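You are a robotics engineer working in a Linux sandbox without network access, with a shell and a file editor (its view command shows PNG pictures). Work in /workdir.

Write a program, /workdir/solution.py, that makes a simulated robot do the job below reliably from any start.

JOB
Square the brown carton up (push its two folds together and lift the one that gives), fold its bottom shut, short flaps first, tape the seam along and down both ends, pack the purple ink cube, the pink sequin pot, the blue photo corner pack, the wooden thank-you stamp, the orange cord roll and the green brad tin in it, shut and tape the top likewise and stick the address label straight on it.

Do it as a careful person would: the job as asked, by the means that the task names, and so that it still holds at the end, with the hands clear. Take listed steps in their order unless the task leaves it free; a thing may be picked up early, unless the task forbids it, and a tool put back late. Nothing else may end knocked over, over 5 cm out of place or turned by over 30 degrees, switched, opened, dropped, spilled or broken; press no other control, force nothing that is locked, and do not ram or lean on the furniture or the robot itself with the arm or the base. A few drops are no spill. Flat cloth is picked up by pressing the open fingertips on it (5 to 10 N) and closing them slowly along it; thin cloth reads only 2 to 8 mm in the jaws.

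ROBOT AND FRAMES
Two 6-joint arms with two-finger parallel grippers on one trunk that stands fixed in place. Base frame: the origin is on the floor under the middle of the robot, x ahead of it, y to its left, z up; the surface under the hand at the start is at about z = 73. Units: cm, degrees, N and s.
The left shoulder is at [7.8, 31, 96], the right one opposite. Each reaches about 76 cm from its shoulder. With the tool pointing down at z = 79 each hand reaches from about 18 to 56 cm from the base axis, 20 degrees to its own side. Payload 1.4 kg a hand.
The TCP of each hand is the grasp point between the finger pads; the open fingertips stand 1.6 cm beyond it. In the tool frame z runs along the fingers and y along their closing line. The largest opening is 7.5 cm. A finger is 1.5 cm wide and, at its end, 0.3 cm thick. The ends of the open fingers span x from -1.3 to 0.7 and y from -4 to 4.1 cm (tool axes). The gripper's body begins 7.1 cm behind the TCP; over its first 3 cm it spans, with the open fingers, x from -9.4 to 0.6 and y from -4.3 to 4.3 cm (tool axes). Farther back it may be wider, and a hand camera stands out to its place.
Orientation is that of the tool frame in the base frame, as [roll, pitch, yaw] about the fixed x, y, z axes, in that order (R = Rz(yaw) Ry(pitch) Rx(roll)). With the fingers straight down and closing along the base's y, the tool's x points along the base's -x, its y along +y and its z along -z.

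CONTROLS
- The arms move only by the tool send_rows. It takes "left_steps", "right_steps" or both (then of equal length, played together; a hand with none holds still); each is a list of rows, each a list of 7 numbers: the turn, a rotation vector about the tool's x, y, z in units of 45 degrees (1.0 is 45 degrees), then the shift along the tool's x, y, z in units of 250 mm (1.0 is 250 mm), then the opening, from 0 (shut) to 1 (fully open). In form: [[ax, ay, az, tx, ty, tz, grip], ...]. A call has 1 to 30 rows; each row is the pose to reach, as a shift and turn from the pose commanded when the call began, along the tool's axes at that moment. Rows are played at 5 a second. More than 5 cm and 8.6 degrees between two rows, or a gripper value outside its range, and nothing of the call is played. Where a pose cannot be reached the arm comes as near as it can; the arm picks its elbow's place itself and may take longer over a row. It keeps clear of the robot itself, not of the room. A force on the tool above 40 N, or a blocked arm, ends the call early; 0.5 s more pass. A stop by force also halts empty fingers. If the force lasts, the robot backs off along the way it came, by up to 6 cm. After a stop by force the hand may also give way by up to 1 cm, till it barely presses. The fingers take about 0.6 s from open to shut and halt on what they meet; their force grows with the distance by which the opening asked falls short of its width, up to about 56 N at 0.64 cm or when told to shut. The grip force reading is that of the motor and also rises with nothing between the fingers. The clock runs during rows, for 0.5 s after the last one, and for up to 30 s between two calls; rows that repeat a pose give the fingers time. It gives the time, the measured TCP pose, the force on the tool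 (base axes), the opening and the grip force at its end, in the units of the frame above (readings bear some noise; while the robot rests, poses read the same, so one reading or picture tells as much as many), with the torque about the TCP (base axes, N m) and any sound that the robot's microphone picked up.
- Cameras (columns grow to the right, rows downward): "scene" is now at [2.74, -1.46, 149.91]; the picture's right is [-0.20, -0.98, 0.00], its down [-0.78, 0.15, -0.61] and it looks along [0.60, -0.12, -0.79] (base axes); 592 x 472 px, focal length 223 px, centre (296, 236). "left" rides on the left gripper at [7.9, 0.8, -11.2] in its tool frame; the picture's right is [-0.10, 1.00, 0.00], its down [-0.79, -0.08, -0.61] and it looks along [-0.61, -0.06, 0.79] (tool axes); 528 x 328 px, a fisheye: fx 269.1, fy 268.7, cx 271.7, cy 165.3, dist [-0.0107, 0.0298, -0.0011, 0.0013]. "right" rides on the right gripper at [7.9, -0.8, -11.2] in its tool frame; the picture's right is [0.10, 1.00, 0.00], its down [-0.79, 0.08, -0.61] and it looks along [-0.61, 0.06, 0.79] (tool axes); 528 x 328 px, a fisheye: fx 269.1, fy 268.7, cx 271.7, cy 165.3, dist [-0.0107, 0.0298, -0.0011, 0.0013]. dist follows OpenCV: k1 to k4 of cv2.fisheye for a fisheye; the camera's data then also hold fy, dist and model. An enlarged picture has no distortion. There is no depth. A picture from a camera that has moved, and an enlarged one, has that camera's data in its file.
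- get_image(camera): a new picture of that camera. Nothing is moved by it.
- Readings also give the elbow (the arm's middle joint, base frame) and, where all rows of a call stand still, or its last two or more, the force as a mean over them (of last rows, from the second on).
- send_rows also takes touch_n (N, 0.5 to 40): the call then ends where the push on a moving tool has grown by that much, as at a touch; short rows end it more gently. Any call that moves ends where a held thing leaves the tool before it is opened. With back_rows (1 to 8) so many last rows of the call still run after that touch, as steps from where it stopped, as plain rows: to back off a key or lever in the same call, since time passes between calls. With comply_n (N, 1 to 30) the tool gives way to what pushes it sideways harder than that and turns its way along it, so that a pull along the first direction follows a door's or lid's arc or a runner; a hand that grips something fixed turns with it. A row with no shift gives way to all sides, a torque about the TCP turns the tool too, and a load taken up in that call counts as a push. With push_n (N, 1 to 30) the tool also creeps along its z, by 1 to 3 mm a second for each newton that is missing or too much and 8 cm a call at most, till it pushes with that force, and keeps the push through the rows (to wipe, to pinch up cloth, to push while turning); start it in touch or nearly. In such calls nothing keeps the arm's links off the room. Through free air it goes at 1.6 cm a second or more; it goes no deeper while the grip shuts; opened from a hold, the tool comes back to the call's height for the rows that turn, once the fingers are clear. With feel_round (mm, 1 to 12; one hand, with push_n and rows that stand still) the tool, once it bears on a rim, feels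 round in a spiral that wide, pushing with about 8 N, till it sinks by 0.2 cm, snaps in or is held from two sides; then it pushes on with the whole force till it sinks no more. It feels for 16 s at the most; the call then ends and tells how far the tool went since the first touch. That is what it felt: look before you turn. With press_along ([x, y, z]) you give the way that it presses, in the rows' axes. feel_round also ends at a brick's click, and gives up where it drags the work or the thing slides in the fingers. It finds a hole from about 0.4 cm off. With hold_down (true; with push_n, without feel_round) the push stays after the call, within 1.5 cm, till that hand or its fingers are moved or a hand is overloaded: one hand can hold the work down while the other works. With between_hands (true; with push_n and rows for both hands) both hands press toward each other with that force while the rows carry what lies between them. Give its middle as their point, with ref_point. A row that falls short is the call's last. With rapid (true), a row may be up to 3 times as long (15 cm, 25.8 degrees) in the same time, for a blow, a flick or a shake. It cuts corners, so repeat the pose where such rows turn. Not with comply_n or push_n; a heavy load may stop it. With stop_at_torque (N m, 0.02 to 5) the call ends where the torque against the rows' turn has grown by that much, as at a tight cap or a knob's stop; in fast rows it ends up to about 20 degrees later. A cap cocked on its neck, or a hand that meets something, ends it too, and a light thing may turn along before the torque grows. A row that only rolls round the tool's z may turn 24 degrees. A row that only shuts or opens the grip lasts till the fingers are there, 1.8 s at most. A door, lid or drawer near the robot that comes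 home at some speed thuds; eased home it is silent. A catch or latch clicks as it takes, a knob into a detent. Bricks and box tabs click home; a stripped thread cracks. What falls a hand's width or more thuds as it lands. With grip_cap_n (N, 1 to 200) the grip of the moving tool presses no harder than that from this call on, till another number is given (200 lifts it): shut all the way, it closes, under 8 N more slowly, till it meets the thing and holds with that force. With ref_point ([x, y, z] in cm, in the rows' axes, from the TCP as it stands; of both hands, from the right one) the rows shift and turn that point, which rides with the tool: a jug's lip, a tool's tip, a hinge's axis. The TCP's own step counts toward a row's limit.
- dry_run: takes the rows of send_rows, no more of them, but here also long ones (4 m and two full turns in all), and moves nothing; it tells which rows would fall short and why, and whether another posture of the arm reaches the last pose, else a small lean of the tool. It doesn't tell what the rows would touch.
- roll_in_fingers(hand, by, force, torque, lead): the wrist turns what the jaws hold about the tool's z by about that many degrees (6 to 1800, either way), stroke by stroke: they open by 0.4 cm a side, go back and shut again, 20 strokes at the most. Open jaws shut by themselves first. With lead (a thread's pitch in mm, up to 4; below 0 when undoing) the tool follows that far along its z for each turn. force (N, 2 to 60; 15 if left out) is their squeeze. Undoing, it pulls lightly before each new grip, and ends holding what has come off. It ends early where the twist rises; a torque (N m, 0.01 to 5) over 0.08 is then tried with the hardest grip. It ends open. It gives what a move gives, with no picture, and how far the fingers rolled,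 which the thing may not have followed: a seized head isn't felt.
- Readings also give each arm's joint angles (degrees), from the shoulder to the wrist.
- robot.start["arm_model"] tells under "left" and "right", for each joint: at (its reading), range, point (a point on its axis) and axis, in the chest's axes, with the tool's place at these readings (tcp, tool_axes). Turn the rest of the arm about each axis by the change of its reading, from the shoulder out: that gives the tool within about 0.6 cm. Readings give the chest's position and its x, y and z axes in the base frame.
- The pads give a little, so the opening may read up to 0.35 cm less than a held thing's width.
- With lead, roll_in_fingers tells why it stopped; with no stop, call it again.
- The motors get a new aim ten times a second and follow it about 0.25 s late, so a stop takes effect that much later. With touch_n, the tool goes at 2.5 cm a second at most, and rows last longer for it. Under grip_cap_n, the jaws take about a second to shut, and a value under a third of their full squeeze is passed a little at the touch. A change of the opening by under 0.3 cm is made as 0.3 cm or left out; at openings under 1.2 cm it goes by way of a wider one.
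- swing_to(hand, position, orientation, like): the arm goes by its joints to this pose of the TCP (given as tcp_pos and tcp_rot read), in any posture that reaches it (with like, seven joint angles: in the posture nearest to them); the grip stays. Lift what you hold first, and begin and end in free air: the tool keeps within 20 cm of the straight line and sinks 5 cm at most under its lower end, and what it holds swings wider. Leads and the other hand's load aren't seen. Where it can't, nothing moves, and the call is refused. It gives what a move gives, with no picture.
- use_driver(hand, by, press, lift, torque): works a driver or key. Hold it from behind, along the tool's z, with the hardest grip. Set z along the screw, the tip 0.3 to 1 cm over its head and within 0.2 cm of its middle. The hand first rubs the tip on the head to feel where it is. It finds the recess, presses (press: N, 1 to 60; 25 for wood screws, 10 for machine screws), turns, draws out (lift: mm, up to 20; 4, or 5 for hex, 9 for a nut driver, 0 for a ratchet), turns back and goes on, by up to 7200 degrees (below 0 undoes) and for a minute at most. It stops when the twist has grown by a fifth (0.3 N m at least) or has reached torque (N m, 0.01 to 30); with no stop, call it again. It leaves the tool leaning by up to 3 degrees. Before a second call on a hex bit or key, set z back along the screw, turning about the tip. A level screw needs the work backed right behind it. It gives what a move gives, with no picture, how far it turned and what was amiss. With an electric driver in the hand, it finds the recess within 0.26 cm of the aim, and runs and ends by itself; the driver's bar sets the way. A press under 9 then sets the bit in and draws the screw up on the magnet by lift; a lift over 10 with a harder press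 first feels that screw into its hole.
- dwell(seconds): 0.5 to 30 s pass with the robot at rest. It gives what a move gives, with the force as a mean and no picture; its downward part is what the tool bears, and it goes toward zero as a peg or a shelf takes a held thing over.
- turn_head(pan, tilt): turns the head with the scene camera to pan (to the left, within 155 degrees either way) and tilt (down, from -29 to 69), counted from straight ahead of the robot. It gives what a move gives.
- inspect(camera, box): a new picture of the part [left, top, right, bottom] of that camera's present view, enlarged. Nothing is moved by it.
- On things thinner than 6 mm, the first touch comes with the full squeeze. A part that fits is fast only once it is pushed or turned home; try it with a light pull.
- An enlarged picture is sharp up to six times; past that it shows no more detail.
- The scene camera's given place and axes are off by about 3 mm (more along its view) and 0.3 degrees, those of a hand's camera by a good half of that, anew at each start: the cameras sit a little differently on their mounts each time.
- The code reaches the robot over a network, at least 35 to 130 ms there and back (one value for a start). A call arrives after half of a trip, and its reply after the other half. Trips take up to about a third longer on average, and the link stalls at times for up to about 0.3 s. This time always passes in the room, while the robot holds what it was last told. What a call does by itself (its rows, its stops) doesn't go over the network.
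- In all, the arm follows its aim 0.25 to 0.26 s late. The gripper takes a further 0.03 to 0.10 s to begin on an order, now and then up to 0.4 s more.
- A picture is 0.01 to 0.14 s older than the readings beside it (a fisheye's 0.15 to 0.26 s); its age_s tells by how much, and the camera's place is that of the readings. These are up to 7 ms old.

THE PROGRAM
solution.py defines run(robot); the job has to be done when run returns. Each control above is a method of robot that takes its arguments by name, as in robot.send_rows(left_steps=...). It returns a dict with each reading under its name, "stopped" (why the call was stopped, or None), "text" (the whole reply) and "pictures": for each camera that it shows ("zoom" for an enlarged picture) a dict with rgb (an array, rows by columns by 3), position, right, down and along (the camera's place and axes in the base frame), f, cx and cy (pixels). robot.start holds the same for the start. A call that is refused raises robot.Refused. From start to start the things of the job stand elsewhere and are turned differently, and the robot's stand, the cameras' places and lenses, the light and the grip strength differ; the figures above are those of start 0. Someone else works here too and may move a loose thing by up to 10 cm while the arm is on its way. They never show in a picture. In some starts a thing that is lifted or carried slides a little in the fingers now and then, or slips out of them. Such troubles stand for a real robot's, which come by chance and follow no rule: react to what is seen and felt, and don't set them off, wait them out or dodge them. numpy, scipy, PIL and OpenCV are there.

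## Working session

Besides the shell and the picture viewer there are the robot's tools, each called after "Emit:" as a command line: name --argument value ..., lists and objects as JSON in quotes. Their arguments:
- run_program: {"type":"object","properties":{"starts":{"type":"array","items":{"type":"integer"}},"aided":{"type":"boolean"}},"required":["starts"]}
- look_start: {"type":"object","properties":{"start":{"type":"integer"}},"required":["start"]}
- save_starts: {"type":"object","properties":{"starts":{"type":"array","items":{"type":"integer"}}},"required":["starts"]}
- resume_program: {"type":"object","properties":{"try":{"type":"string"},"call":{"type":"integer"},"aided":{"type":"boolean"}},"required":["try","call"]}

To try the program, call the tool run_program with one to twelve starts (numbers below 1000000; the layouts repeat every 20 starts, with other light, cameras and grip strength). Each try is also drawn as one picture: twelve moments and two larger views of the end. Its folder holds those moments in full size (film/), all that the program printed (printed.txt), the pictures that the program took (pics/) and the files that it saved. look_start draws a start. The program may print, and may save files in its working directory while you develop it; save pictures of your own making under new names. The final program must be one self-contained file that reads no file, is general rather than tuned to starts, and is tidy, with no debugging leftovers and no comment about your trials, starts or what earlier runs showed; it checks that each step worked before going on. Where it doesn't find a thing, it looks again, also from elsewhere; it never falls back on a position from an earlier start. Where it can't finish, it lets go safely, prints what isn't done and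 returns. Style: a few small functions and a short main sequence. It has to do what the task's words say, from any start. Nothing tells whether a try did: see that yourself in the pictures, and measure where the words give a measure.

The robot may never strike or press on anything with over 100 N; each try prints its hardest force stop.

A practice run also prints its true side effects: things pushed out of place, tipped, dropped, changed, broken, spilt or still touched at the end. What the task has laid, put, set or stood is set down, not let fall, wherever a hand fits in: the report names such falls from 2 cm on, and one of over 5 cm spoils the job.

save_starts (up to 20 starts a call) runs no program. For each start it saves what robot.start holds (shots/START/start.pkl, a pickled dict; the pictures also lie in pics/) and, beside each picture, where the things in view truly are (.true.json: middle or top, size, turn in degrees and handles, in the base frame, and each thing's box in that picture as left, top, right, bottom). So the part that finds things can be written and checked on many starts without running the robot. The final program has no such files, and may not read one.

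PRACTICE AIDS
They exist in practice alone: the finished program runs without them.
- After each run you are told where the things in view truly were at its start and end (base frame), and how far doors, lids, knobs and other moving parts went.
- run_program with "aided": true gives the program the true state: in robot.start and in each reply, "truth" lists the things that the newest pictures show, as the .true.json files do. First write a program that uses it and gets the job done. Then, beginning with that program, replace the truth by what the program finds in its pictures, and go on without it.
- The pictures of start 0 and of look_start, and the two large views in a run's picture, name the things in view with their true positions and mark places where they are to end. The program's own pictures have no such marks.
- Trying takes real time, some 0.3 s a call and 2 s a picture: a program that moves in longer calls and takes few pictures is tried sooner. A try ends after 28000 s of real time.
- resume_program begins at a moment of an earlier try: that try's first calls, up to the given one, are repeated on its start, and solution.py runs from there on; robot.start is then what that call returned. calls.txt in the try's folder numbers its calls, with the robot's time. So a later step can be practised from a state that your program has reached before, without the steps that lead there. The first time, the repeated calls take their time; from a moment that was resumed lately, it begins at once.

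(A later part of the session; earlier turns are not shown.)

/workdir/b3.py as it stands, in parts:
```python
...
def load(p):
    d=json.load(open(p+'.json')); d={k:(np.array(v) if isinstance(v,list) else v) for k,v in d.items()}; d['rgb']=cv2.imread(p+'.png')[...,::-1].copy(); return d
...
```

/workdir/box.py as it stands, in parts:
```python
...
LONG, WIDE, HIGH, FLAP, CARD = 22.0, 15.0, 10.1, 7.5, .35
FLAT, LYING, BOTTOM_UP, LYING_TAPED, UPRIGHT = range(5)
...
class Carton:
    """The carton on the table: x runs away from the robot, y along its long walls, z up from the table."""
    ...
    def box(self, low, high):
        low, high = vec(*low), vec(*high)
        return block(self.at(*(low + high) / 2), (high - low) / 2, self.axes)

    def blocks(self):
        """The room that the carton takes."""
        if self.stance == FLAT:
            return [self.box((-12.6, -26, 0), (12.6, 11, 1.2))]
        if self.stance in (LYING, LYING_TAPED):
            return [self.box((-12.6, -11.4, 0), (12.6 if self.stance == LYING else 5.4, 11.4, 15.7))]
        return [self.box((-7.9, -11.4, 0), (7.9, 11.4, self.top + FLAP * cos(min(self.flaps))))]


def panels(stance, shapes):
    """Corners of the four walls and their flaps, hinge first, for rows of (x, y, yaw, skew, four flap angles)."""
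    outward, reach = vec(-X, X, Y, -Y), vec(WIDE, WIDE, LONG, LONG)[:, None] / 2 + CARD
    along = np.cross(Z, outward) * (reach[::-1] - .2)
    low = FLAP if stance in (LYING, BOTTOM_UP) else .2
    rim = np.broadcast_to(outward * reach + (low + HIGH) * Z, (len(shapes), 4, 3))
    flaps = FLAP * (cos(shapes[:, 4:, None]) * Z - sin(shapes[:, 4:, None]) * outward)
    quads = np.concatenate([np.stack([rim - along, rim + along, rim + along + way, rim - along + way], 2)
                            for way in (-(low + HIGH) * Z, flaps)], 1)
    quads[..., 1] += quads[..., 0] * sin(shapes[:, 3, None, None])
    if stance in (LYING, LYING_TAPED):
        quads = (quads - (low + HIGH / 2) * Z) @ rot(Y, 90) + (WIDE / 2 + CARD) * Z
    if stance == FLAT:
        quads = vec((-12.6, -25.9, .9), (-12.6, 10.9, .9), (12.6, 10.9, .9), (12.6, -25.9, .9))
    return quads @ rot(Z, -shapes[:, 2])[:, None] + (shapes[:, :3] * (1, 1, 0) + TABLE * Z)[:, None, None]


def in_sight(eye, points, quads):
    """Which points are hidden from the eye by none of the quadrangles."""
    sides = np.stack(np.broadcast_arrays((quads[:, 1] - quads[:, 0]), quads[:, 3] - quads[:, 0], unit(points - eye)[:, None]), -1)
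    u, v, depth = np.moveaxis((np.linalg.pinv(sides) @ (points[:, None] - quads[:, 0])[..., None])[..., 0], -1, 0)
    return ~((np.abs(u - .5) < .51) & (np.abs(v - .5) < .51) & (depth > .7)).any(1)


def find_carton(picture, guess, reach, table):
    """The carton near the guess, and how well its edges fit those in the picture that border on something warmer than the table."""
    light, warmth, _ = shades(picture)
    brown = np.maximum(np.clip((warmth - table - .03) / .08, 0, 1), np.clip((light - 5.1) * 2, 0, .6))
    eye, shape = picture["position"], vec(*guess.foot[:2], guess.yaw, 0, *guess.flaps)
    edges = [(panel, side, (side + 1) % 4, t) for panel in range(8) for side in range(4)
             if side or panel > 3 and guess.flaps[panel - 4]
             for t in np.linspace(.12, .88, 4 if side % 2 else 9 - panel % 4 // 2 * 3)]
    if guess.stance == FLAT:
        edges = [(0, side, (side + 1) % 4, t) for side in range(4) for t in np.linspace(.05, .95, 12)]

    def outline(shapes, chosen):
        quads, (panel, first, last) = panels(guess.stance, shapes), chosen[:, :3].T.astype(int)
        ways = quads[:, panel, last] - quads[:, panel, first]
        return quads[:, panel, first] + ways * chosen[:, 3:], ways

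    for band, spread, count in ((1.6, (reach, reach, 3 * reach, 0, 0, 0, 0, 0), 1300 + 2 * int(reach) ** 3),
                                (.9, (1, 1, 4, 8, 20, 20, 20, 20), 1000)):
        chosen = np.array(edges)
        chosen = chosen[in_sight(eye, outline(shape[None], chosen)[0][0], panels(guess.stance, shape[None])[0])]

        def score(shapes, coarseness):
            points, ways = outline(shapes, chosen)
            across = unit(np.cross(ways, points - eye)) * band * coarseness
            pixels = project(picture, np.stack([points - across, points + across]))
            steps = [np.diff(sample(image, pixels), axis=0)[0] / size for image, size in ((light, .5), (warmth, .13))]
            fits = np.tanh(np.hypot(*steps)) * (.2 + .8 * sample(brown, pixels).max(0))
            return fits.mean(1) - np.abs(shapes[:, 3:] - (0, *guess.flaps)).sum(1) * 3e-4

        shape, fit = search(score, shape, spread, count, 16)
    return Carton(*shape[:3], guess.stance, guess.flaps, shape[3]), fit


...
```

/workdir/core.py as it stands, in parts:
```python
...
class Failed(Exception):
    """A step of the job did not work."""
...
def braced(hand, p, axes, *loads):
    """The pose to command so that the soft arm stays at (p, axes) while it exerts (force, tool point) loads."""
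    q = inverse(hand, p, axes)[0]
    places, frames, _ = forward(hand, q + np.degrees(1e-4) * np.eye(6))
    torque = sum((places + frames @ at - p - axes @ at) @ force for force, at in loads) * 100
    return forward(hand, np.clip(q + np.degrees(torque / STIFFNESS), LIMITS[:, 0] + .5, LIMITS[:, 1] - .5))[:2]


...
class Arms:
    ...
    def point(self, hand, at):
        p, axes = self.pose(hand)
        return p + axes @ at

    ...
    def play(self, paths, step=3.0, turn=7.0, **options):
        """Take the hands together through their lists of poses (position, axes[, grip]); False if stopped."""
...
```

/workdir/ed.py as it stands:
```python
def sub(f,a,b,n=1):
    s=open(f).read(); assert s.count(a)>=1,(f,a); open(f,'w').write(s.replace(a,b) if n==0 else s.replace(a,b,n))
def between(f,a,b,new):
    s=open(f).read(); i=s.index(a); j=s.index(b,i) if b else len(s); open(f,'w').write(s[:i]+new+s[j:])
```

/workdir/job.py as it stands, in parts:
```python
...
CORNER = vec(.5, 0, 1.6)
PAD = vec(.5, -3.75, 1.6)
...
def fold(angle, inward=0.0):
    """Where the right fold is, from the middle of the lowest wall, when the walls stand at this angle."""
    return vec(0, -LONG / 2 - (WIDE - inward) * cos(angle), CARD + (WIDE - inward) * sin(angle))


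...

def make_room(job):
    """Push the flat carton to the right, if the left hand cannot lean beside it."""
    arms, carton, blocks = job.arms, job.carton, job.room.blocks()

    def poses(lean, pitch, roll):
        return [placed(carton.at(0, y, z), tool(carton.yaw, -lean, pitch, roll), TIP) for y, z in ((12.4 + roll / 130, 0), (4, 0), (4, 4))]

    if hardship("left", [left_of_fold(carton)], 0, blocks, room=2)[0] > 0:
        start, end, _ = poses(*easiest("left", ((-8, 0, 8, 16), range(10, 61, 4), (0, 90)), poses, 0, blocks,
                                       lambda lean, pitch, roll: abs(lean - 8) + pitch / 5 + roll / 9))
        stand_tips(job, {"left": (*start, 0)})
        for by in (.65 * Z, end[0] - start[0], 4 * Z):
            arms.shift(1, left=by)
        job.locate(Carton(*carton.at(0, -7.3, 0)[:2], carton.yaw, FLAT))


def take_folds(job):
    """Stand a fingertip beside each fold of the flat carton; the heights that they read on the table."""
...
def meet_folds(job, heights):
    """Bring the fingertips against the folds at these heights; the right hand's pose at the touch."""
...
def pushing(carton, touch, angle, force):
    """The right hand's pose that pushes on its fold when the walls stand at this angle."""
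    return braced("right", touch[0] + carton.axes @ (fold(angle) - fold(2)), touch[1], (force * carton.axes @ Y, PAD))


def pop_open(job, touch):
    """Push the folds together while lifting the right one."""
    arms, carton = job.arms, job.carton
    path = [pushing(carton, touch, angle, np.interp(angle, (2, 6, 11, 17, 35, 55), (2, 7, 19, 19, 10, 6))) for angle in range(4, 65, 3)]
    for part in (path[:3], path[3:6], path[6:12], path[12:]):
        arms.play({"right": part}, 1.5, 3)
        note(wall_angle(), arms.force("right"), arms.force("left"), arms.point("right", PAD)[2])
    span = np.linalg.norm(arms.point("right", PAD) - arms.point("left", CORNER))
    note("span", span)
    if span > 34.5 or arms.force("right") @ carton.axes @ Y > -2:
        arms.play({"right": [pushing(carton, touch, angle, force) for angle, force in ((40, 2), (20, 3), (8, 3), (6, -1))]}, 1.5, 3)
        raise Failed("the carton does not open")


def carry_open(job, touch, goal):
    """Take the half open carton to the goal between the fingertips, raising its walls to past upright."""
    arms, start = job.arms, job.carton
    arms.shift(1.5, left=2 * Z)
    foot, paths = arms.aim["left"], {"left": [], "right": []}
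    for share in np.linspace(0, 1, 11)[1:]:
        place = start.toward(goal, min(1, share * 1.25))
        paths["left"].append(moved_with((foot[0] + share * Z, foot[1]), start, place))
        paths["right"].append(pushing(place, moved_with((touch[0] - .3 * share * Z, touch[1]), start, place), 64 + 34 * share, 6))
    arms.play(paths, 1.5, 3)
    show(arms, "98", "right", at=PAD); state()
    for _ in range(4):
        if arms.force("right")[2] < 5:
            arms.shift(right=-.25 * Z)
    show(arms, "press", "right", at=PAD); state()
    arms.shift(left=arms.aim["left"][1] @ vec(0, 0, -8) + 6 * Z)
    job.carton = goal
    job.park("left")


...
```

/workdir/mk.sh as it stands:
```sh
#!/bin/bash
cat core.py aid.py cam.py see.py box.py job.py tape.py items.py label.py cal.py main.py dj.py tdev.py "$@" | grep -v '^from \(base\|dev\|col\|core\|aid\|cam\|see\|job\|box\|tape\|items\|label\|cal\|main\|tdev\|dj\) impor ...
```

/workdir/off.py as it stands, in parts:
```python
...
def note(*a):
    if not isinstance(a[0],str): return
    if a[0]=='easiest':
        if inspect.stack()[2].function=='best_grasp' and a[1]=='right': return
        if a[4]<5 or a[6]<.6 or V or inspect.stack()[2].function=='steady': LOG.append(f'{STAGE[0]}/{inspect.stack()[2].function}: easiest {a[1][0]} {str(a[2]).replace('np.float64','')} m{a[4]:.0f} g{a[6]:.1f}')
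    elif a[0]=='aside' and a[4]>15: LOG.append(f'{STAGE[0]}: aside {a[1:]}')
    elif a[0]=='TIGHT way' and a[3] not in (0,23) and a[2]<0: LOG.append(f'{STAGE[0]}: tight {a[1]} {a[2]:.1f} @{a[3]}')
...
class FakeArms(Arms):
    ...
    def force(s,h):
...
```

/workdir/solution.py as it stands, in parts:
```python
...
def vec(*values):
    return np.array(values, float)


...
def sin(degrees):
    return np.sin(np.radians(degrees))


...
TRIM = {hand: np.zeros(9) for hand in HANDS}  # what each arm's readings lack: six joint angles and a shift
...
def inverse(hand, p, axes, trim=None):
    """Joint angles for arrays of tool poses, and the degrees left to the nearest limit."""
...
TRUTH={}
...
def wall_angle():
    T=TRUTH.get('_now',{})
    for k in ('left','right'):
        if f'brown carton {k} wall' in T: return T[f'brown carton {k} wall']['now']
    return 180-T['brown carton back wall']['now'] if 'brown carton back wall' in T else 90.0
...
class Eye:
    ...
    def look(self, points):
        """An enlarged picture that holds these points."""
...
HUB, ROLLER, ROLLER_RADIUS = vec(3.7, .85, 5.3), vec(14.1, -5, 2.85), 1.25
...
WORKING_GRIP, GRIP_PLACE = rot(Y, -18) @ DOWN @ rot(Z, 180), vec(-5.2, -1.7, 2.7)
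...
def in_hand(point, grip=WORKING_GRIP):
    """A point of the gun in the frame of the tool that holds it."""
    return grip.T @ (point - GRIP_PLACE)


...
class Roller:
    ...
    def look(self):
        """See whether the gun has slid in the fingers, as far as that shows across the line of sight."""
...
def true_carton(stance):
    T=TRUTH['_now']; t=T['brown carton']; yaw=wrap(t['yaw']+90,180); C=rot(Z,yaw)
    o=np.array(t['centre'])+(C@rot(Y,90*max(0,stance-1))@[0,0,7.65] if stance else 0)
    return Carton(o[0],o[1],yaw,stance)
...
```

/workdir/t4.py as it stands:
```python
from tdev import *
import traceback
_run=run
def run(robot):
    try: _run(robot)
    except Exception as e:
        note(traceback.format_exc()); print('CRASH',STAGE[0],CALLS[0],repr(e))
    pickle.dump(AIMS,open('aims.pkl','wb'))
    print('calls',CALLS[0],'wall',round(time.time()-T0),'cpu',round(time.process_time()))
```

View /tmp/m.png

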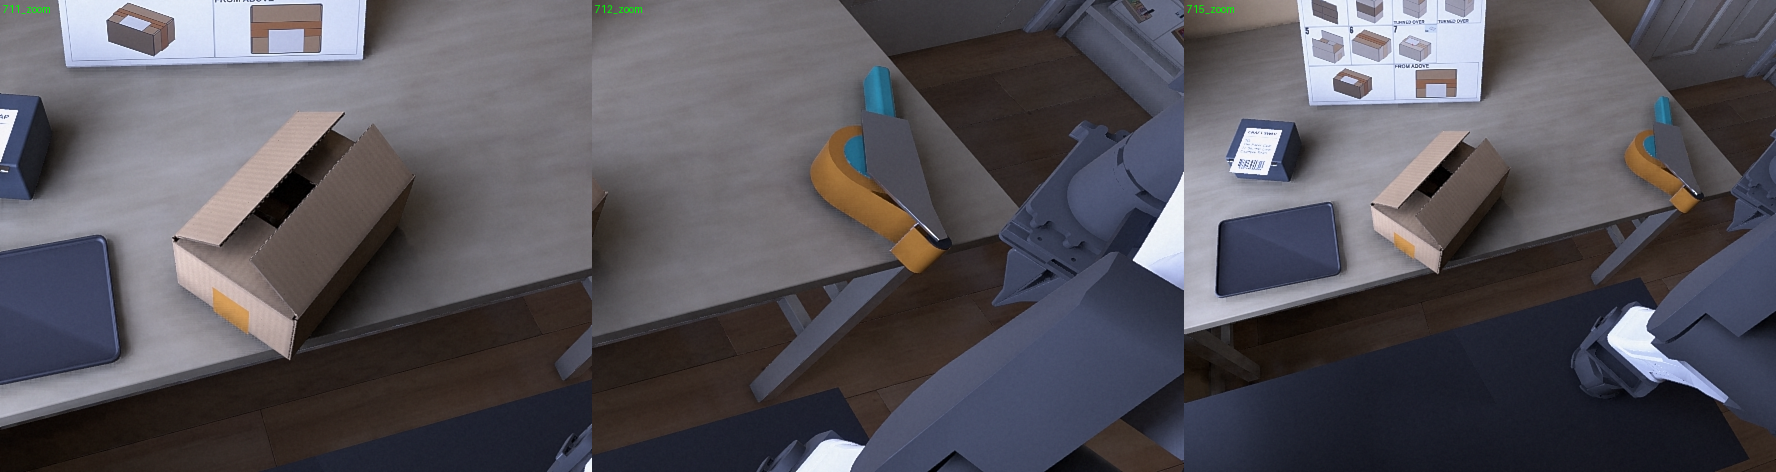

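```bash
cd /workdir && sed -n '196,210p;470,482p' runs/109_start46/log.txt | cut -c1-260; grep -n "^33[2-6] \|^70[1-4] " runs/109_start46/calls.txt | cut -c1-300; head -3 runs/109_start46/calls.txt; sed -n '425,438p' runs/109_start44/log.txt | cut -c1-250; sed -n '524,533p;850,858p' runs/107_start40/log.txt | cut -c1-220
```

```text
[325] 12.6 -3.5 err [-0.2 -0.8 -0. ] true [ 0.5 12.2 -3.9] F [-0.  5.  2.] C[36.1, -23.0, 85.6] -51.0 90 b9
[326] 12.6 -4.2 err [-0.1 -0.8  0.1] true [ 0.7 12.3 -4.6] F [-1.  5.  2.] heard: rip C[36.1, -23.0, 85.6] -51.0 90 b9
[327] 12.6 -4.9 err [-0.1 -0.8  0. ] true [ 0.7 12.3 -5.3] F [0. 6. 2.] C[36.1, -23.0, 85.6] -51.0 90 b9
[328] SOUND heard: snap
[328] 12.6 -4.9 err [ 0.2 -0.8  0.1] true [ 0.8 12.1 -5.3] F [ 1.  6. -1.] heard: snap C[36.1, -23.0, 85.6] -51.0 90 b9
[329] 13.1 -4.9 err [ 0.4 -0.  -0.1] true [ 0.8 13.2 -5.7] F [ 0. -0. -0.] C[36.1, -23.0, 85.7] -51.0 90 b9
[330] 15.6 -4.9 err [ 0.1  0.1 -0.1] true [ 0.7 15.8 -5.7] F [-1. -2. -1.] C[36.1, -23.0, 85.7] -51.0 90 b9
[331] 15.6 4 err [ 0.1  0.1 -0.2] true [ 0.6 15.8  3.1] F [ 1. -1. -2.] C[36.1, -23.0, 85.7] -51.0 90 b9
[334] STOPPED stopped in row 7 (right hand): the held thing left the tool; the commanded pose is now the measured one
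[338]  C[36.1, -23.0, 85.6] yaw-51 tilt90 fbf=90 rbf=90 lbf=90 w 87.5
[338] carton (2, 360) [ 42.5 -19. ] 39.6 skew -2.6 fit [77.] moved [ 0.3 -0.2  2.1] err [ 0.5 -0.8  0.6]
[339] tape seen [8.  7.9 7.9 7.9 8.  7.9 7.8 7.8 7.8 8.  7.9 8.  8.1 7.9 8.  8.  8.  8.  7.9 8.1 8.3 7.1 7.1 7.1]
[339] ==== turn_over wall 906 cpu 25
[339] ==== quarter_turn wall 906 cpu 25
[339] easiest left (55, -12) margin 23.0 gap 3.2
[695] 12.6 -4.2 err [-0.  -0.4 -0.1] true [ 0.6 12.3 -4.5] F [-2.  7.  2.] heard: rip C[48.3, -14.1, 78.2] -54.0 90 f9
[696] 12.6 -4.9 err [ 0.  -0.3 -0.1] true [ 0.6 12.3 -5.3] F [-2.  6.  2.] heard: snap, rip C[48.3, -14.1, 78.2] -54.0 90 f9
[697] SOUND heard: snap
[697] 12.6 -4.9 err [ 0.2 -0.4 -0.1] true [ 0.7 12.4 -5.3] F [-2.  9.  2.] heard: snap C[48.3, -14.1, 78.2] -54.0 90 f9
[698] 13.1 -4.9 err [0.5 0.1 0.3] true [ 0.7 13.  -5.1] F [-0. -1.  1.] C[48.3, -14.1, 78.2] -54.0 90 f9
[699] 15.6 -4.9 err [0. 0. 0.] true [ 0.2 15.2 -5.3] F [-3. -2. -0.] C[48.3, -14.1, 78.2] -54.0 90 f9
[700] 15.6 4 err [-0.  -0.2 -0.2] true [ 0.2 15.3  3.2] F [-1. -1. -1.] C[48.3, -14.1, 78.2] -54.0 90 f9
[703] STOPPED stopped in row 9 (right hand): the held thing left the tool; the commanded pose is now the measured one
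[707]  C[48.3, -14.1, 78.2] yaw-54 tilt90 btf=90 rtf=90 w 87.5
[707] carton (4, 360) [ 42.6 -19.5] 36.3 skew 2.3 fit [77.] moved [ 0.  -0.   0.3] err [ 0.5 -0.9  0.3]
[708] tape seen [8.  7.8 7.9 8.  7.9 8.  8.  8.  8.  7.9 7.6 7.9 7.9 8.  8.1 8.  8.  8.1 8.  8.  8.2 7.1 7.1 7. ]
[708] ==== stick_label wall 2077 cpu 61
[709]  C[48.3, -14.1, 78.2] yaw-54 tilt90 btf=90 rtf=90 w 87.5
332:332 656.0 s send_rows
333:333 662.6 s send_rows
334:334 664.4 s send_rows
335:335 669.8 s send_rows
336:336 675.3 s send_rows
701:701 1466.6 s send_rows
702:702 1473.2 s send_rows
703:703 1475.4 s send_rows
704:704 1480.8 s send_rows
1 5.4 s send_rows
2 10.8 s send_rows
3 12.2 s turn_head
[633] 63 [0.1 5.7 2.1] [-0.9  1.4  3. ] 5.0 C[48.3, -15.0, 78.2] -54.0 90 f72 b72
[635] 72 [-0.   5.8  1. ] [ 2.6 -1.9  4.9] 4.3 C[48.3, -15.0, 78.2] -54.0 90 f83 b84
[637] 81 [-0.   5.8  0.2] [-0.6  0.3  8.2] 4.0 C[48.3, -15.0, 78.2] -54.0 90 f90 b90
[639] 90 [-0.   5.9 -0.1] [-4.5  3.9 19.8] 3.8 C[48.3, -15.0, 78.2] -54.0 90 f90 b90
[640] press 12 [-0.   5.9 -0.1] [-3.3  4.4 21.2] C[48.3, -15.0, 78.2] -54.0 90 f90 b90
[640] ==== gun wall 1914 cpu 61
[643] gun 2.2 [-0.9  0.3 -0.3] [38.5, -63.4, 75.9] yaw 23.0 tilt 0 z [73.0, 78.8] [ 38.3 -64.1  73. ] 24.0
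[645] ==== tape wall 1941 cpu 61
[645] TIGHT way right 0.9 23
[646] STOPPED stopped in row 24 (right hand): the held thing left the tool; the commanded pose is now the measured one
[647] TIGHT way right 0.9 23
[649] SETBACK the tape gun was stopped or lost
[654]  C[47.9, -14.6, 78.2] yaw-54 tilt90 btf=53 rtf=89 w 87.5
[654] carton (4, 280) [ 41.9 -19.8] 36.4 skew 2.8 fit [87.] moved [-0.4  0.5 -0. ] err [ 0.2 -0.7  0.4]
[757] press 12 [-0.2  7.4 -0.8] [-5.5  6.9 26.7] C[53.2, -15.5, 78.2] -53.0 90 f90 b90 f90
[758] press 9.4 [-0.2  7.2 -0.3] [-7.4  9.3 26.6] C[53.2, -15.5, 78.2] -53.0 90 f90 b90 f90
[759] press 6.9 [-0.2  6.1  0. ] [-4.3  5.5 21.9] C[53.8, -16.3, 78.2] -53.0 90 f90 b90 f90
[759] ==== gun wall 2508 cpu 59
[765] gun 2.2 [-2.3  3.2  0.2] [44.5, -63.8, 75.9] yaw 24.0 tilt 0 z [73.0, 78.8] [ 44.7 -63.8  73. ] 24.5
[767] ==== tape wall 2541 cpu 59
[768] STOPPED stopped in row 4 (right hand): the held thing left the tool; the commanded pose is now the measured one
[772] SETBACK the tape gun was stopped or lost
[777]  C[53.9, -16.4, 78.2] yaw-53 tilt90 btf=90 w 87.5
[777] carton (4, 360) [ 48.2 -21.1] 37.1 skew 3.2 fit [73.] moved [ 0.7 -0.9 -0.3] err [ 0.4 -0.1  0.1]
[1207] press 8.5 [-0.4  7.5 -0.1] [-6.3  7.6 23.8] C[54.6, -12.8, 78.2] -53.0 90 b90 f90 b90
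[1207] ==== gun wall 3796 cpu 78
[1211] gun 2.2 [-1.3  2.8  0.4] [44.5, -63.6, 75.9] yaw 24.0 tilt 0 z [73.0, 78.8] [ 44.6 -63.6  73. ] 24.5
[1213] ==== tape wall 3815 cpu 78
[1214] SOUND heard: thud
[1214] STOPPED stopped in row 28 (right hand): the held thing left the tool; the commanded pose is now the measured one
[1217] SETBACK the tape gun was stopped or lost
[1222]  C[54.6, -12.8, 78.2] yaw-53 tilt90 w 90.0
[1222] carton (4, 360) [ 49.  -17.5] 36.9 skew 3.1 fit [74.] moved [ 0.2 -0.  -0.1] err [ 0.5 -0.1 -0.1]
```

```bash
cd /workdir && cat > /tmp/drop.py <<'E'
import pickle,sys
sys.path.insert(0,'/workdir')
import solution as S, numpy as np
from solution import *
for run,calls in (('109_start46',(333,334,702,703)),('109_start44',(645,646)),('107_start40',(767,768,1213,1214))):
    A=pickle.load(open(f'/workdir/runs/{run}/aims.pkl','rb'))
    for c in calls:
        aim,grip,blob,trim=A[c]; TRIM.update(trim)
        p,R=aim['right']; G=R@WORKING_GRIP.T
        print(run,c,p.round(1),'q',inverse('right',p,R)[0].round(),'gun x',G[:,0].round(2),'z',G[:,2].round(2),'roller',(p+R@in_hand(ROLLER)).round(1),'handle end',(p+R@in_hand(vec(-15,-1.7,2.9))).round(1))
E
cd /tmp && python3 drop.py
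```

```text
109_start46 333 [ 35.9 -57.   95.7] q [-39.  12.  96.  48. 108.  37.] gun x [-0.13  0.71 -0.7 ] z [-0.13  0.68  0.72] roller [ 36.7 -42.7  82.4] handle end [ 37.1 -63.8 102.7]
109_start46 334 [ 31.4 -62.4  89.5] q [-57.  25.  93.  50.  93.  55.] gun x [ 0.4   0.82 -0.4 ] z [0.05 0.42 0.91] roller [ 42.  -47.7  82.2] handle end [ 27.5 -70.4  93.6]
109_start46 702 [ 35.7 -57.1  93.1] q [-39.  13. 101.  42. 108.  37.] gun x [-0.12  0.71 -0.7 ] z [-0.12  0.68  0.72] roller [ 36.6 -42.8  79.8] handle end [ 36.9 -63.9 100.1]
109_start46 703 [ 29.2 -63.9  86.4] q [-64.  30.  93.  49.  87.  61.] gun x [ 0.58  0.77 -0.28] z [0.08 0.29 0.95] roller [ 43.  -50.9  81.5] handle end [ 23.5 -71.4  89.4]
109_start44 645 [ 34.3 -67.8  83.7] q [-66.  46.  78.  52.  72.  93.] gun x [0.91 0.41 0.  ] z [ 0. -0.  1.] roller [ 53.3 -62.9  83.8] handle end [ 25.3 -71.8  83.9]
109_start44 646 [ 51.  -60.1 102. ] q [-41.  23.  80.  24.  69.  10.] gun x [-0.19  0.45 -0.87] z [-0.86  0.35  0.36] roller [ 48.8 -48.7  86.3] handle end [ 52.7 -64.5 110.6]
107_start40 767 [ 40.6 -67.5  84.4] q [-58.  57.  56.  65.  71. 100.] gun x [0.91 0.41 0.  ] z [ 0. -0.  1.] roller [ 59.5 -62.5  84.6] handle end [ 31.6 -71.5  84.6]
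107_start40 768 [ 43.  -66.7  86. ] q [-55.  56.  55.  62.  70.  88.] gun x [ 0.78  0.62 -0.01] z [-0.09  0.13  0.99] roller [ 60.1 -57.3  86.4] handle end [ 35.3 -72.7  86.3]
107_start40 1213 [ 40.7 -67.3  83.9] q [-58.  57.  57.  64.  71. 100.] gun x [ 0.91  0.41 -0.  ] z [-0. -0.  1.] roller [ 59.7 -62.3  84. ] handle end [ 31.8 -71.4  84.1]
107_start40 1214 [ 61.  -50.5 103.1] q [-29.  36.  64.  26.  59.   5.] gun x [-0.2   0.33 -0.92] z [-0.98  0.02  0.22] roller [ 57.3 -41.1  86.3] handle end [ 62.8 -53.7 112.2]
```

```bash
cd /workdir && cat ed.py && python3 - <<'E'
from ed import *
sub('box.py','''            return [self.box((-12.6, -26, 0), (12.6, 11, 1.2))]''','''            return [self.box((-12.6, -26, 0), (12.6, 11, 1.2 + WIDE * sin(self.skew)))]''')
sub('box.py','''        quads = vec((-12.6, -25.9, .9), (-12.6, 10.9, .9), (12.6, 10.9, .9), (12.6, -25.9, .9))
''','''        sheets = vec(((-12.6, -11, .9), (-12.6, 10.9, .9), (12.6, 10.9, .9), (12.6, -4, .9)),
                     ((12.6, -4, .9), (12.6, -25.9, .9), (-12.6, -25.9, .9), (-12.6, -11, .9)))
        quads = sheets + np.multiply.outer(WIDE * sin(np.abs(shapes[:, 3])), np.outer((0, 0, 0, 1, 1, 1, 1, 0), Z).reshape(2, 4, 3))
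''')
sub('box.py','''        edges = [(0, side, (side + 1) % 4, t) for side in range(4) for t in np.linspace(.05, .95, 12)]
''','''        edges = [(panel, side, side + 1, t) for panel in (0, 1) for side in range(3) for t in np.linspace(.06, .94, 6 + side % 2 * 6)]
''')
sub('box.py','''        chosen = chosen[in_sight(eye, outline(shape[None], chosen)[0][0], panels(guess.stance, shape[None])[0])]
''','''        if guess.stance != FLAT:
            chosen = chosen[in_sight(eye, outline(shape[None], chosen)[0][0], panels(guess.stance, shape[None])[0])]
''')
sub('box.py','''((1.6, (reach, reach, 3 * reach, 0, 0, 0, 0, 0), 1300''','''((1.6, (reach, reach, 3 * reach, 12 * (guess.stance == FLAT), 0, 0, 0, 0), 1300''')
E
cat > /tmp/flat.py <<'E'
import pickle,sys,glob
sys.path.insert(0,'/workdir')
from solution import *
from multiprocessing import Pool
def f(fn):
    d=pickle.load(open(fn,'rb'))
    if d['stance']!=0 and 'start49/look204' not in fn or 'brown carton' not in d['truth']: return
    A=pickle.load(open(os.path.dirname(fn)+'/aims.pkl','rb')); k=max(A); room=pickle.loads(A[k][2])[1]
    TRUTH['_now']=d['truth']; t=true_carton(0); n=int(re.findall(r'look(\d+)',fn)[0])
    c,fit=find_carton(d['pic'],Carton(*d['guess'],0),18 if n<10 else 12,room['warmth'])
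    return f"{fn[14:]:32} w {wall_angle():5.1f} skew {c.skew:5.1f} fit {fit:.2f} err {(c.foot-t.foot)[:2].round(1)} {c.yaw-t.yaw:.1f}"
fs=sorted(glob.glob('/workdir/runs/109*/look*.pkl')+glob.glob('/workdir/runs/107*/look*.pkl')+glob.glob('/workdir/runs/105*/look*.pkl'))
fs=[x for x in fs if int(re.findall(r'look(\d+)',x)[0])<210]
for r in Pool(8).map(f,fs):
    if r: print(r)
E
./mk.sh t4.py; nproc; cd /tmp; time python3 flat.py
```

```text
def sub(f,a,b,n=1):
    s=open(f).read(); assert s.count(a)>=1,(f,a); open(f,'w').write(s.replace(a,b) if n==0 else s.replace(a,b,n))
def between(f,a,b,new):
    s=open(f).read(); i=s.index(a); j=s.index(b,i) if b else len(s); open(f,'w').write(s[:i]+new+s[j:])
2
105_start20/look103.pkl          w  90.0 skew  -2.6 fit 0.90 err [-0.  -0.2] -0.0
105_start20/look106.pkl          w   2.0 skew   2.7 fit 0.76 err [-0.1 -0.2] 0.1
105_start20/look113.pkl          w   2.0 skew   0.0 fit 0.72 err [ 0.5 -0.7] -0.1
105_start20/look116.pkl          w   2.0 skew  -2.7 fit 0.84 err [-0.  -0.2] 0.2
105_start20/look6.pkl            w  90.0 skew  -2.7 fit 0.91 err [-0.1 -0.2] 0.0
105_start22/look105.pkl          w  90.0 skew  -1.4 fit 0.89 err [-0.4 -0.7] 0.5
105_start22/look107.pkl          w   2.0 skew   1.6 fit 0.89 err [-0.5 -0.5] 0.7
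105_start22/look116.pkl          w   2.0 skew  -2.2 fit 0.80 err [-0.5 -0.5] 1.1
105_start22/look119.pkl          w   2.0 skew   1.7 fit 0.86 err [-0.4 -0.7] 0.6
105_start22/look6.pkl            w  90.0 skew  -1.5 fit 0.89 err [-0.4 -0.6] 0.3
105_start25/look105.pkl          w  90.0 skew   0.0 fit 0.90 err [0.3 0.6] 0.3
105_start25/look107.pkl          w   2.0 skew   0.8 fit 0.82 err [0.1 0.7] 0.7
105_start25/look117.pkl          w   2.0 skew   0.0 fit 0.75 err [0.3 0.5] 1.1
105_start25/look120.pkl          w   2.0 skew  -0.5 fit 0.89 err [0.3 0.6] 0.9
105_start25/look6.pkl            w  90.0 skew  -0.1 fit 0.89 err [0.3 0.6] 0.3
105_start36/look105.pkl          w   2.0 skew   2.5 fit 0.92 err [-0.2 -1.2] 0.1
105_start36/look107.pkl          w   2.0 skew   2.2 fit 0.85 err [-0.2 -1.2] 0.1
105_start36/look116.pkl          w   2.0 skew   2.8 fit 0.81 err [-0.3 -1.2] 0.2
105_start36/look119.pkl          w   2.0 skew  -2.4 fit 0.88 err [-0.2 -1.2] -0.1
105_start36/look6.pkl            w   2.0 skew   2.4 fit 0.93 err [-0.2 -1.2] -0.0
107_start23/look104.pkl          w   2.0 skew  -2.3 fit 0.90 err [-0.2 -0.1] 0.8
107_start23/look108.pkl          w   2.0 skew   2.4 fit 0.79 err [-0.2 -0. ] 1.0
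107_start23/look6.pkl            w   2.0 skew   2.6 fit 0.91 err [-0.2 -0. ] 0.8
107_start37/look103.pkl          w   2.0 skew   1.4 fit 0.81 err [-0.2 -0.2] 0.9
107_start37/look106.pkl          w   2.0 skew   1.6 fit 0.79 err [-0.2 -0.2] 0.5
107_start37/look6.pkl            w   2.0 skew  -1.3 fit 0.82 err [-0.1 -0.2] 0.7
107_start40/look103.pkl          w  90.0 skew  -1.9 fit 0.92 err [0.3 0.2] -0.3
107_start40/look106.pkl          w   2.0 skew   1.1 fit 0.77 err [0.5 0.1] -0.6
107_start40/look114.pkl          w   2.0 skew   0.4 fit 0.75 err [ 0.4 -0.1] 0.2
107_start40/look117.pkl          w   2.0 skew  -2.3 fit 0.85 err [0.1 0.3] 0.2
107_start40/look6.pkl            w  90.0 skew   2.3 fit 0.91 err [0.1 0.2] -0.1
107_start42/look104.pkl          w  90.0 skew  -2.2 fit 0.91 err [-0.3 -0.3] 0.3
107_start42/look106.pkl          w   2.0 skew  -1.9 fit 0.92 err [-0.3 -0.3] 0.5
107_start42/look114.pkl          w   2.0 skew   2.2 fit 0.83 err [-0.1 -0.2] 0.5
107_start42/look117.pkl          w   2.0 skew   2.3 fit 0.88 err [-0.1 -0.3] 0.4
107_start42/look6.pkl            w  90.0 skew  -2.1 fit 0.92 err [-0.2 -0.2] 0.2
109_start44/look106.pkl          w  90.0 skew   1.7 fit 0.90 err [-0.2 -0.5] 0.4
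109_start44/look108.pkl          w   2.0 skew   2.3 fit 0.84 err [-0.3 -0.4] 0.6
109_start44/look117.pkl          w   2.0 skew   2.2 fit 0.82 err [-0.2 -0.4] -0.0
109_start44/look120.pkl          w   2.0 skew   2.0 fit 0.89 err [-0.2 -0.5] -0.2
109_start44/look6.pkl            w  90.0 skew  -1.9 fit 0.91 err [-0.1 -0.5] 0.4
109_start46/look105.pkl          w   2.0 skew   2.8 fit 0.91 err [-0.1 -0.6] 0.3
109_start46/look107.pkl          w   2.0 skew   3.1 fit 0.82 err [-0.1 -0.5] 0.5
109_start46/look117.pkl          w   2.0 skew  -1.3 fit 0.76 err [ 0.3 -0.8] -0.8
109_start46/look120.pkl          w   2.0 skew  -2.9 fit 0.87 err [-0.2 -0.5] 0.1
109_start46/look6.pkl            w   2.0 skew   2.7 fit 0.91 err [-0.1 -0.6] 0.3
109_start47/look104.pkl          w   2.0 skew  -1.2 fit 0.91 err [ 0.5 -0.4] 0.2
109_start47/look108.pkl          w   2.0 skew   1.2 fit 0.88 err [ 0.5 -0.4] 0.2
109_start47/look136.pkl          w  14.3 skew  -8.6 fit 0.76 err [ 1.8 -0.7] -0.3
109_start47/look137.pkl          w  14.3 skew  -9.7 fit 0.76 err [ 1.4 -0.6] -0.0
109_start47/look6.pkl            w   2.0 skew   2.1 fit 0.92 err [ 0.4 -0.2] 0.4
109_start49/look110.pkl          w  90.0 skew  -0.6 fit 0.93 err [-1.2  0.5] 0.8
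109_start49/look113.pkl          w   2.0 skew   0.0 fit 0.76 err [-0.9  0.4] 0.4
109_start49/look123.pkl          w   2.0 skew  -1.9 fit 0.59 err [-4.9 -8.7] 0.7
109_start49/look127.pkl          w   2.0 skew   0.8 fit 0.87 err [-1.2  0.4] 0.5
109_start49/look158.pkl          w  10.3 skew  -6.4 fit 0.80 err [-0.6  0.2] 1.0
109_start49/look161.pkl          w  10.3 skew   7.2 fit 0.79 err [-0.7  0.5] 0.8
109_start49/look169.pkl          w  10.3 skew   8.7 fit 0.81 err [-1.1  0.6] 0.9
109_start49/look172.pkl          w  10.3 skew   9.4 fit 0.75 err [-1.1  0.6] 0.5
109_start49/look203.pkl          w  14.9 skew -12.8 fit 0.78 err [-1.1  0.8] 2.0
109_start49/look204.pkl          w  14.9 skew  12.8 fit 0.79 err [-1.   0.8] 1.9
109_start51/look104.pkl          w   2.0 skew  -0.3 fit 0.88 err [ 0.5 -0.2] 1.1
109_start51/look107.pkl          w   2.0 skew   0.4 fit 0.88 err [ 0.5 -0.1] 1.1
109_start51/look6.pkl            w   2.0 skew  -0.5 fit 0.89 err [ 0.5 -0.2] 1.2
109_start54/look104.pkl          w   2.0 skew   2.5 fit 0.89 err [-0.6  0.1] 0.4
109_start54/look106.pkl          w   2.0 skew  -2.5 fit 0.78 err [-0.6  0.1] 0.3
109_start54/look115.pkl          w   2.0 skew   2.9 fit 0.66 err [-0.7  0.2] 0.0
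109_start54/look118.pkl          w   2.0 skew  -2.3 fit 0.79 err [-0.6  0.1] 0.1
109_start54/look6.pkl            w   2.0 skew   2.3 fit 0.88 err [-0.6  0.1] 0.3
109_start55/look102.pkl          w  90.0 skew   3.1 fit 0.90 err [0.  0.3] 0.1
109_start55/look106.pkl          w   2.0 skew   3.1 fit 0.80 err [-0.   0.3] 0.3
109_start55/look6.pkl            w  90.0 skew  -2.7 fit 0.88 err [0.1 0.2] 0.1
109_start59/look103.pkl          w  90.0 skew   2.1 fit 0.90 err [ 0.1 -0.7] -0.6
109_start59/look105.pkl          w   2.0 skew  -3.5 fit 0.90 err [-0.1 -0.6] -0.7
109_start59/look113.pkl          w   2.0 skew  -2.2 fit 0.81 err [ 0.1 -0.8] -0.5
109_start59/look116.pkl          w   2.0 skew  -3.2 fit 0.86 err [-0.1 -0.6] -0.5
109_start59/look6.pkl            w  90.0 skew  -3.4 fit 0.90 err [-0.1 -0.5] -0.5
real	0m13.914s
user	0m24.551s
sys	0m2.414s
```

```bash
cd /workdir && python3 - <<'E'
from ed import *
sub('box.py','''    for band, spread, count in ((1.6, (reach, reach, 3 * reach, 12 * (guess.stance == FLAT), 0, 0, 0, 0), 1300 + 2 * int(reach) ** 3),
''','''    flat = guess.stance == FLAT
    for band, spread, count in ((1.6, (reach, reach, 3 * reach, 12 * flat, 0, 0, 0, 0), 1300 + (2 + 6 * flat) * int(reach) ** 3),
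''')
sub('box.py','''        if guess.stance != FLAT:
''','''        if not flat:
''')
sub('box.py','guess.stance, guess.flaps, shape[3]), fit','guess.stance, guess.flaps, abs(shape[3])), fit')
between('job.py','def pop_open','def carry_open','''def pop_open(job, touch, rest):
    """Push the folds together while lifting the right one, from the angle at which the walls rest."""
    arms, carton, along, more = job.arms, job.carton, job.carton.axes @ Y, 0
    for rise in (2, 5, 8, 8, 8, 11, 14, 17, *range(23, 63 - int(rest), 6), 62 - rest):
        angle = rest + rise
        p, axes = pushing(carton, touch, angle, np.interp(angle, (2, 6, 11, 17, 35, 55), (2, 7, 19, 19, 10, 6)))
        arms.play({"right": [(p + more * np.interp(angle, (20, 60), (1, .3)) * along, axes)]}, 1.5, 3)
        lack = np.interp(angle, (4, 10, 18, 35, 55), (0, 14, 13, 5, 2)) + arms.force("right") @ along
        more = min(more + np.clip(lack / 8, 0, .6), 2.5)
        note(angle, wall_angle(), "more", float(more), arms.force("right") @ carton.axes, arms.force("left") @ carton.axes, arms.point("right", PAD)[2])
    span = np.linalg.norm(arms.point("right", PAD) - arms.point("left", CORNER))
    note("span", span)
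    if span > 34.5:
        arms.play({"right": [pushing(carton, touch, angle, force) for angle, force in ((40, 2), (20, 3), (rest + 6, 3), (rest + 4, -1))]}, 1.5, 3)
        raise Failed("the carton does not open")


''')
sub('job.py','''    return braced("right", touch[0] + carton.axes @ (fold(angle) - fold(2)), touch[1]''','''    return braced("right", touch[0] + carton.axes @ fold(angle), touch[1]''')
sub('job.py','''    """The right hand's pose that pushes on its fold when the walls stand at this angle."""''','''    """The right hand's pose that pushes on its fold when the walls stand at this angle; touch is that pose less fold(angle)."""''')
between('job.py','    make_room(job)\n    floor','    carry_open(job, touch, goal)','''    make_room(job)
    rest = job.carton.skew + 2 if job.carton.skew > 5 else 2
    floor = take_folds(job)
    rise = WIDE * (sin(rest) - sin(2)) + (1, .85, 1.15)[job.tries % 3]
    p, axes = meet_folds(job, {"left": floor["left"] + .2, "right": floor["right"] + rise})
    touch = p - job.carton.axes @ fold(rest), axes
    pop_open(job, touch, rest)
''')
E
./mk.sh t4.py; cd /tmp; python3 flat.py | awk '{print}' | grep -v "w   2.0 skew   [0-3].* fit 0.[789]\|w  90.0 skew   [0-3].* fit 0.[789]"; cd /workdir; grep -n "moved_with" job.py
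```

```text
109_start47/look136.pkl          w  14.3 skew   8.7 fit 0.77 err [ 1.6 -0.7] -0.0
109_start47/look137.pkl          w  14.3 skew  10.2 fit 0.75 err [ 1.4 -0.5] -0.2
109_start49/look123.pkl          w   2.0 skew   0.8 fit 0.57 err [-4.8 -9.3] -1.1
109_start49/look158.pkl          w  10.3 skew   6.3 fit 0.81 err [-0.5  0.3] 0.9
109_start49/look161.pkl          w  10.3 skew   5.5 fit 0.79 err [-0.4  0.1] 1.0
109_start49/look169.pkl          w  10.3 skew   8.8 fit 0.80 err [-1.1  0.7] 1.0
109_start49/look172.pkl          w  10.3 skew   6.5 fit 0.74 err [-0.5  0.3] 0.2
109_start49/look203.pkl          w  14.9 skew  12.8 fit 0.79 err [-1.1  0.8] 1.9
109_start49/look204.pkl          w  14.9 skew  12.6 fit 0.79 err [-1.1  0.8] 2.0
109_start54/look115.pkl          w   2.0 skew   3.1 fit 0.66 err [-0.7  0.2] -0.0
95:def moved_with(pose, old, new):
130:        paths["left"].append(moved_with((foot[0] + share * Z, foot[1]), start, place))
131:        paths["right"].append(pushing(place, moved_with((touch[0] - .3 * share * Z, touch[1]), start, place), 64 + 34 * share, 6))
```

```bash
cd /tmp && cat > /tmp/f2.py <<'E'
import pickle,sys,glob
sys.path.insert(0,'/workdir')
from solution import *
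fn='/workdir/runs/109_start49/look123.pkl'
d=pickle.load(open(fn,'rb'))
A=pickle.load(open(os.path.dirname(fn)+'/aims.pkl','rb')); k=max(A); room=pickle.loads(A[k][2])[1]
for reach in (.5,4,8,11,12,13,22):
    c,fit=find_carton(d['pic'],Carton(*d['guess'],0),reach,room['warmth']); print(reach,c.foot,c.yaw,c.skew,fit)
cv2.imwrite('/tmp/m.png',d['pic']['rgb'][...,::-1])
E
python3 f2.py
```

```text
0.5 [ 51.48 -20.21  73.  ] -22.56242020450965 0.8690772590241522 0.7338854029314291
4 [ 51.48 -20.23  73.  ] -22.49109285666441 0.6892718470400303 0.7354366747816188
8 [ 51.49 -20.19  73.  ] -22.6077778834944 1.0131267438538267 0.7338515113926971
11 [ 51.48 -20.21  73.  ] -22.565193899163436 0.8177642246622884 0.7342624672319992
12 [ 47.77 -30.    73.  ] -24.08744482884399 0.8045361734461572 0.5651525810551316
13 [ 47.68 -29.4   73.  ] -22.36856532099296 1.7612410178522675 0.5957216697454008
22 [ 51.47 -20.2   73.  ] -22.602613166273784 0.9703586921350277 0.7340738813274369
```

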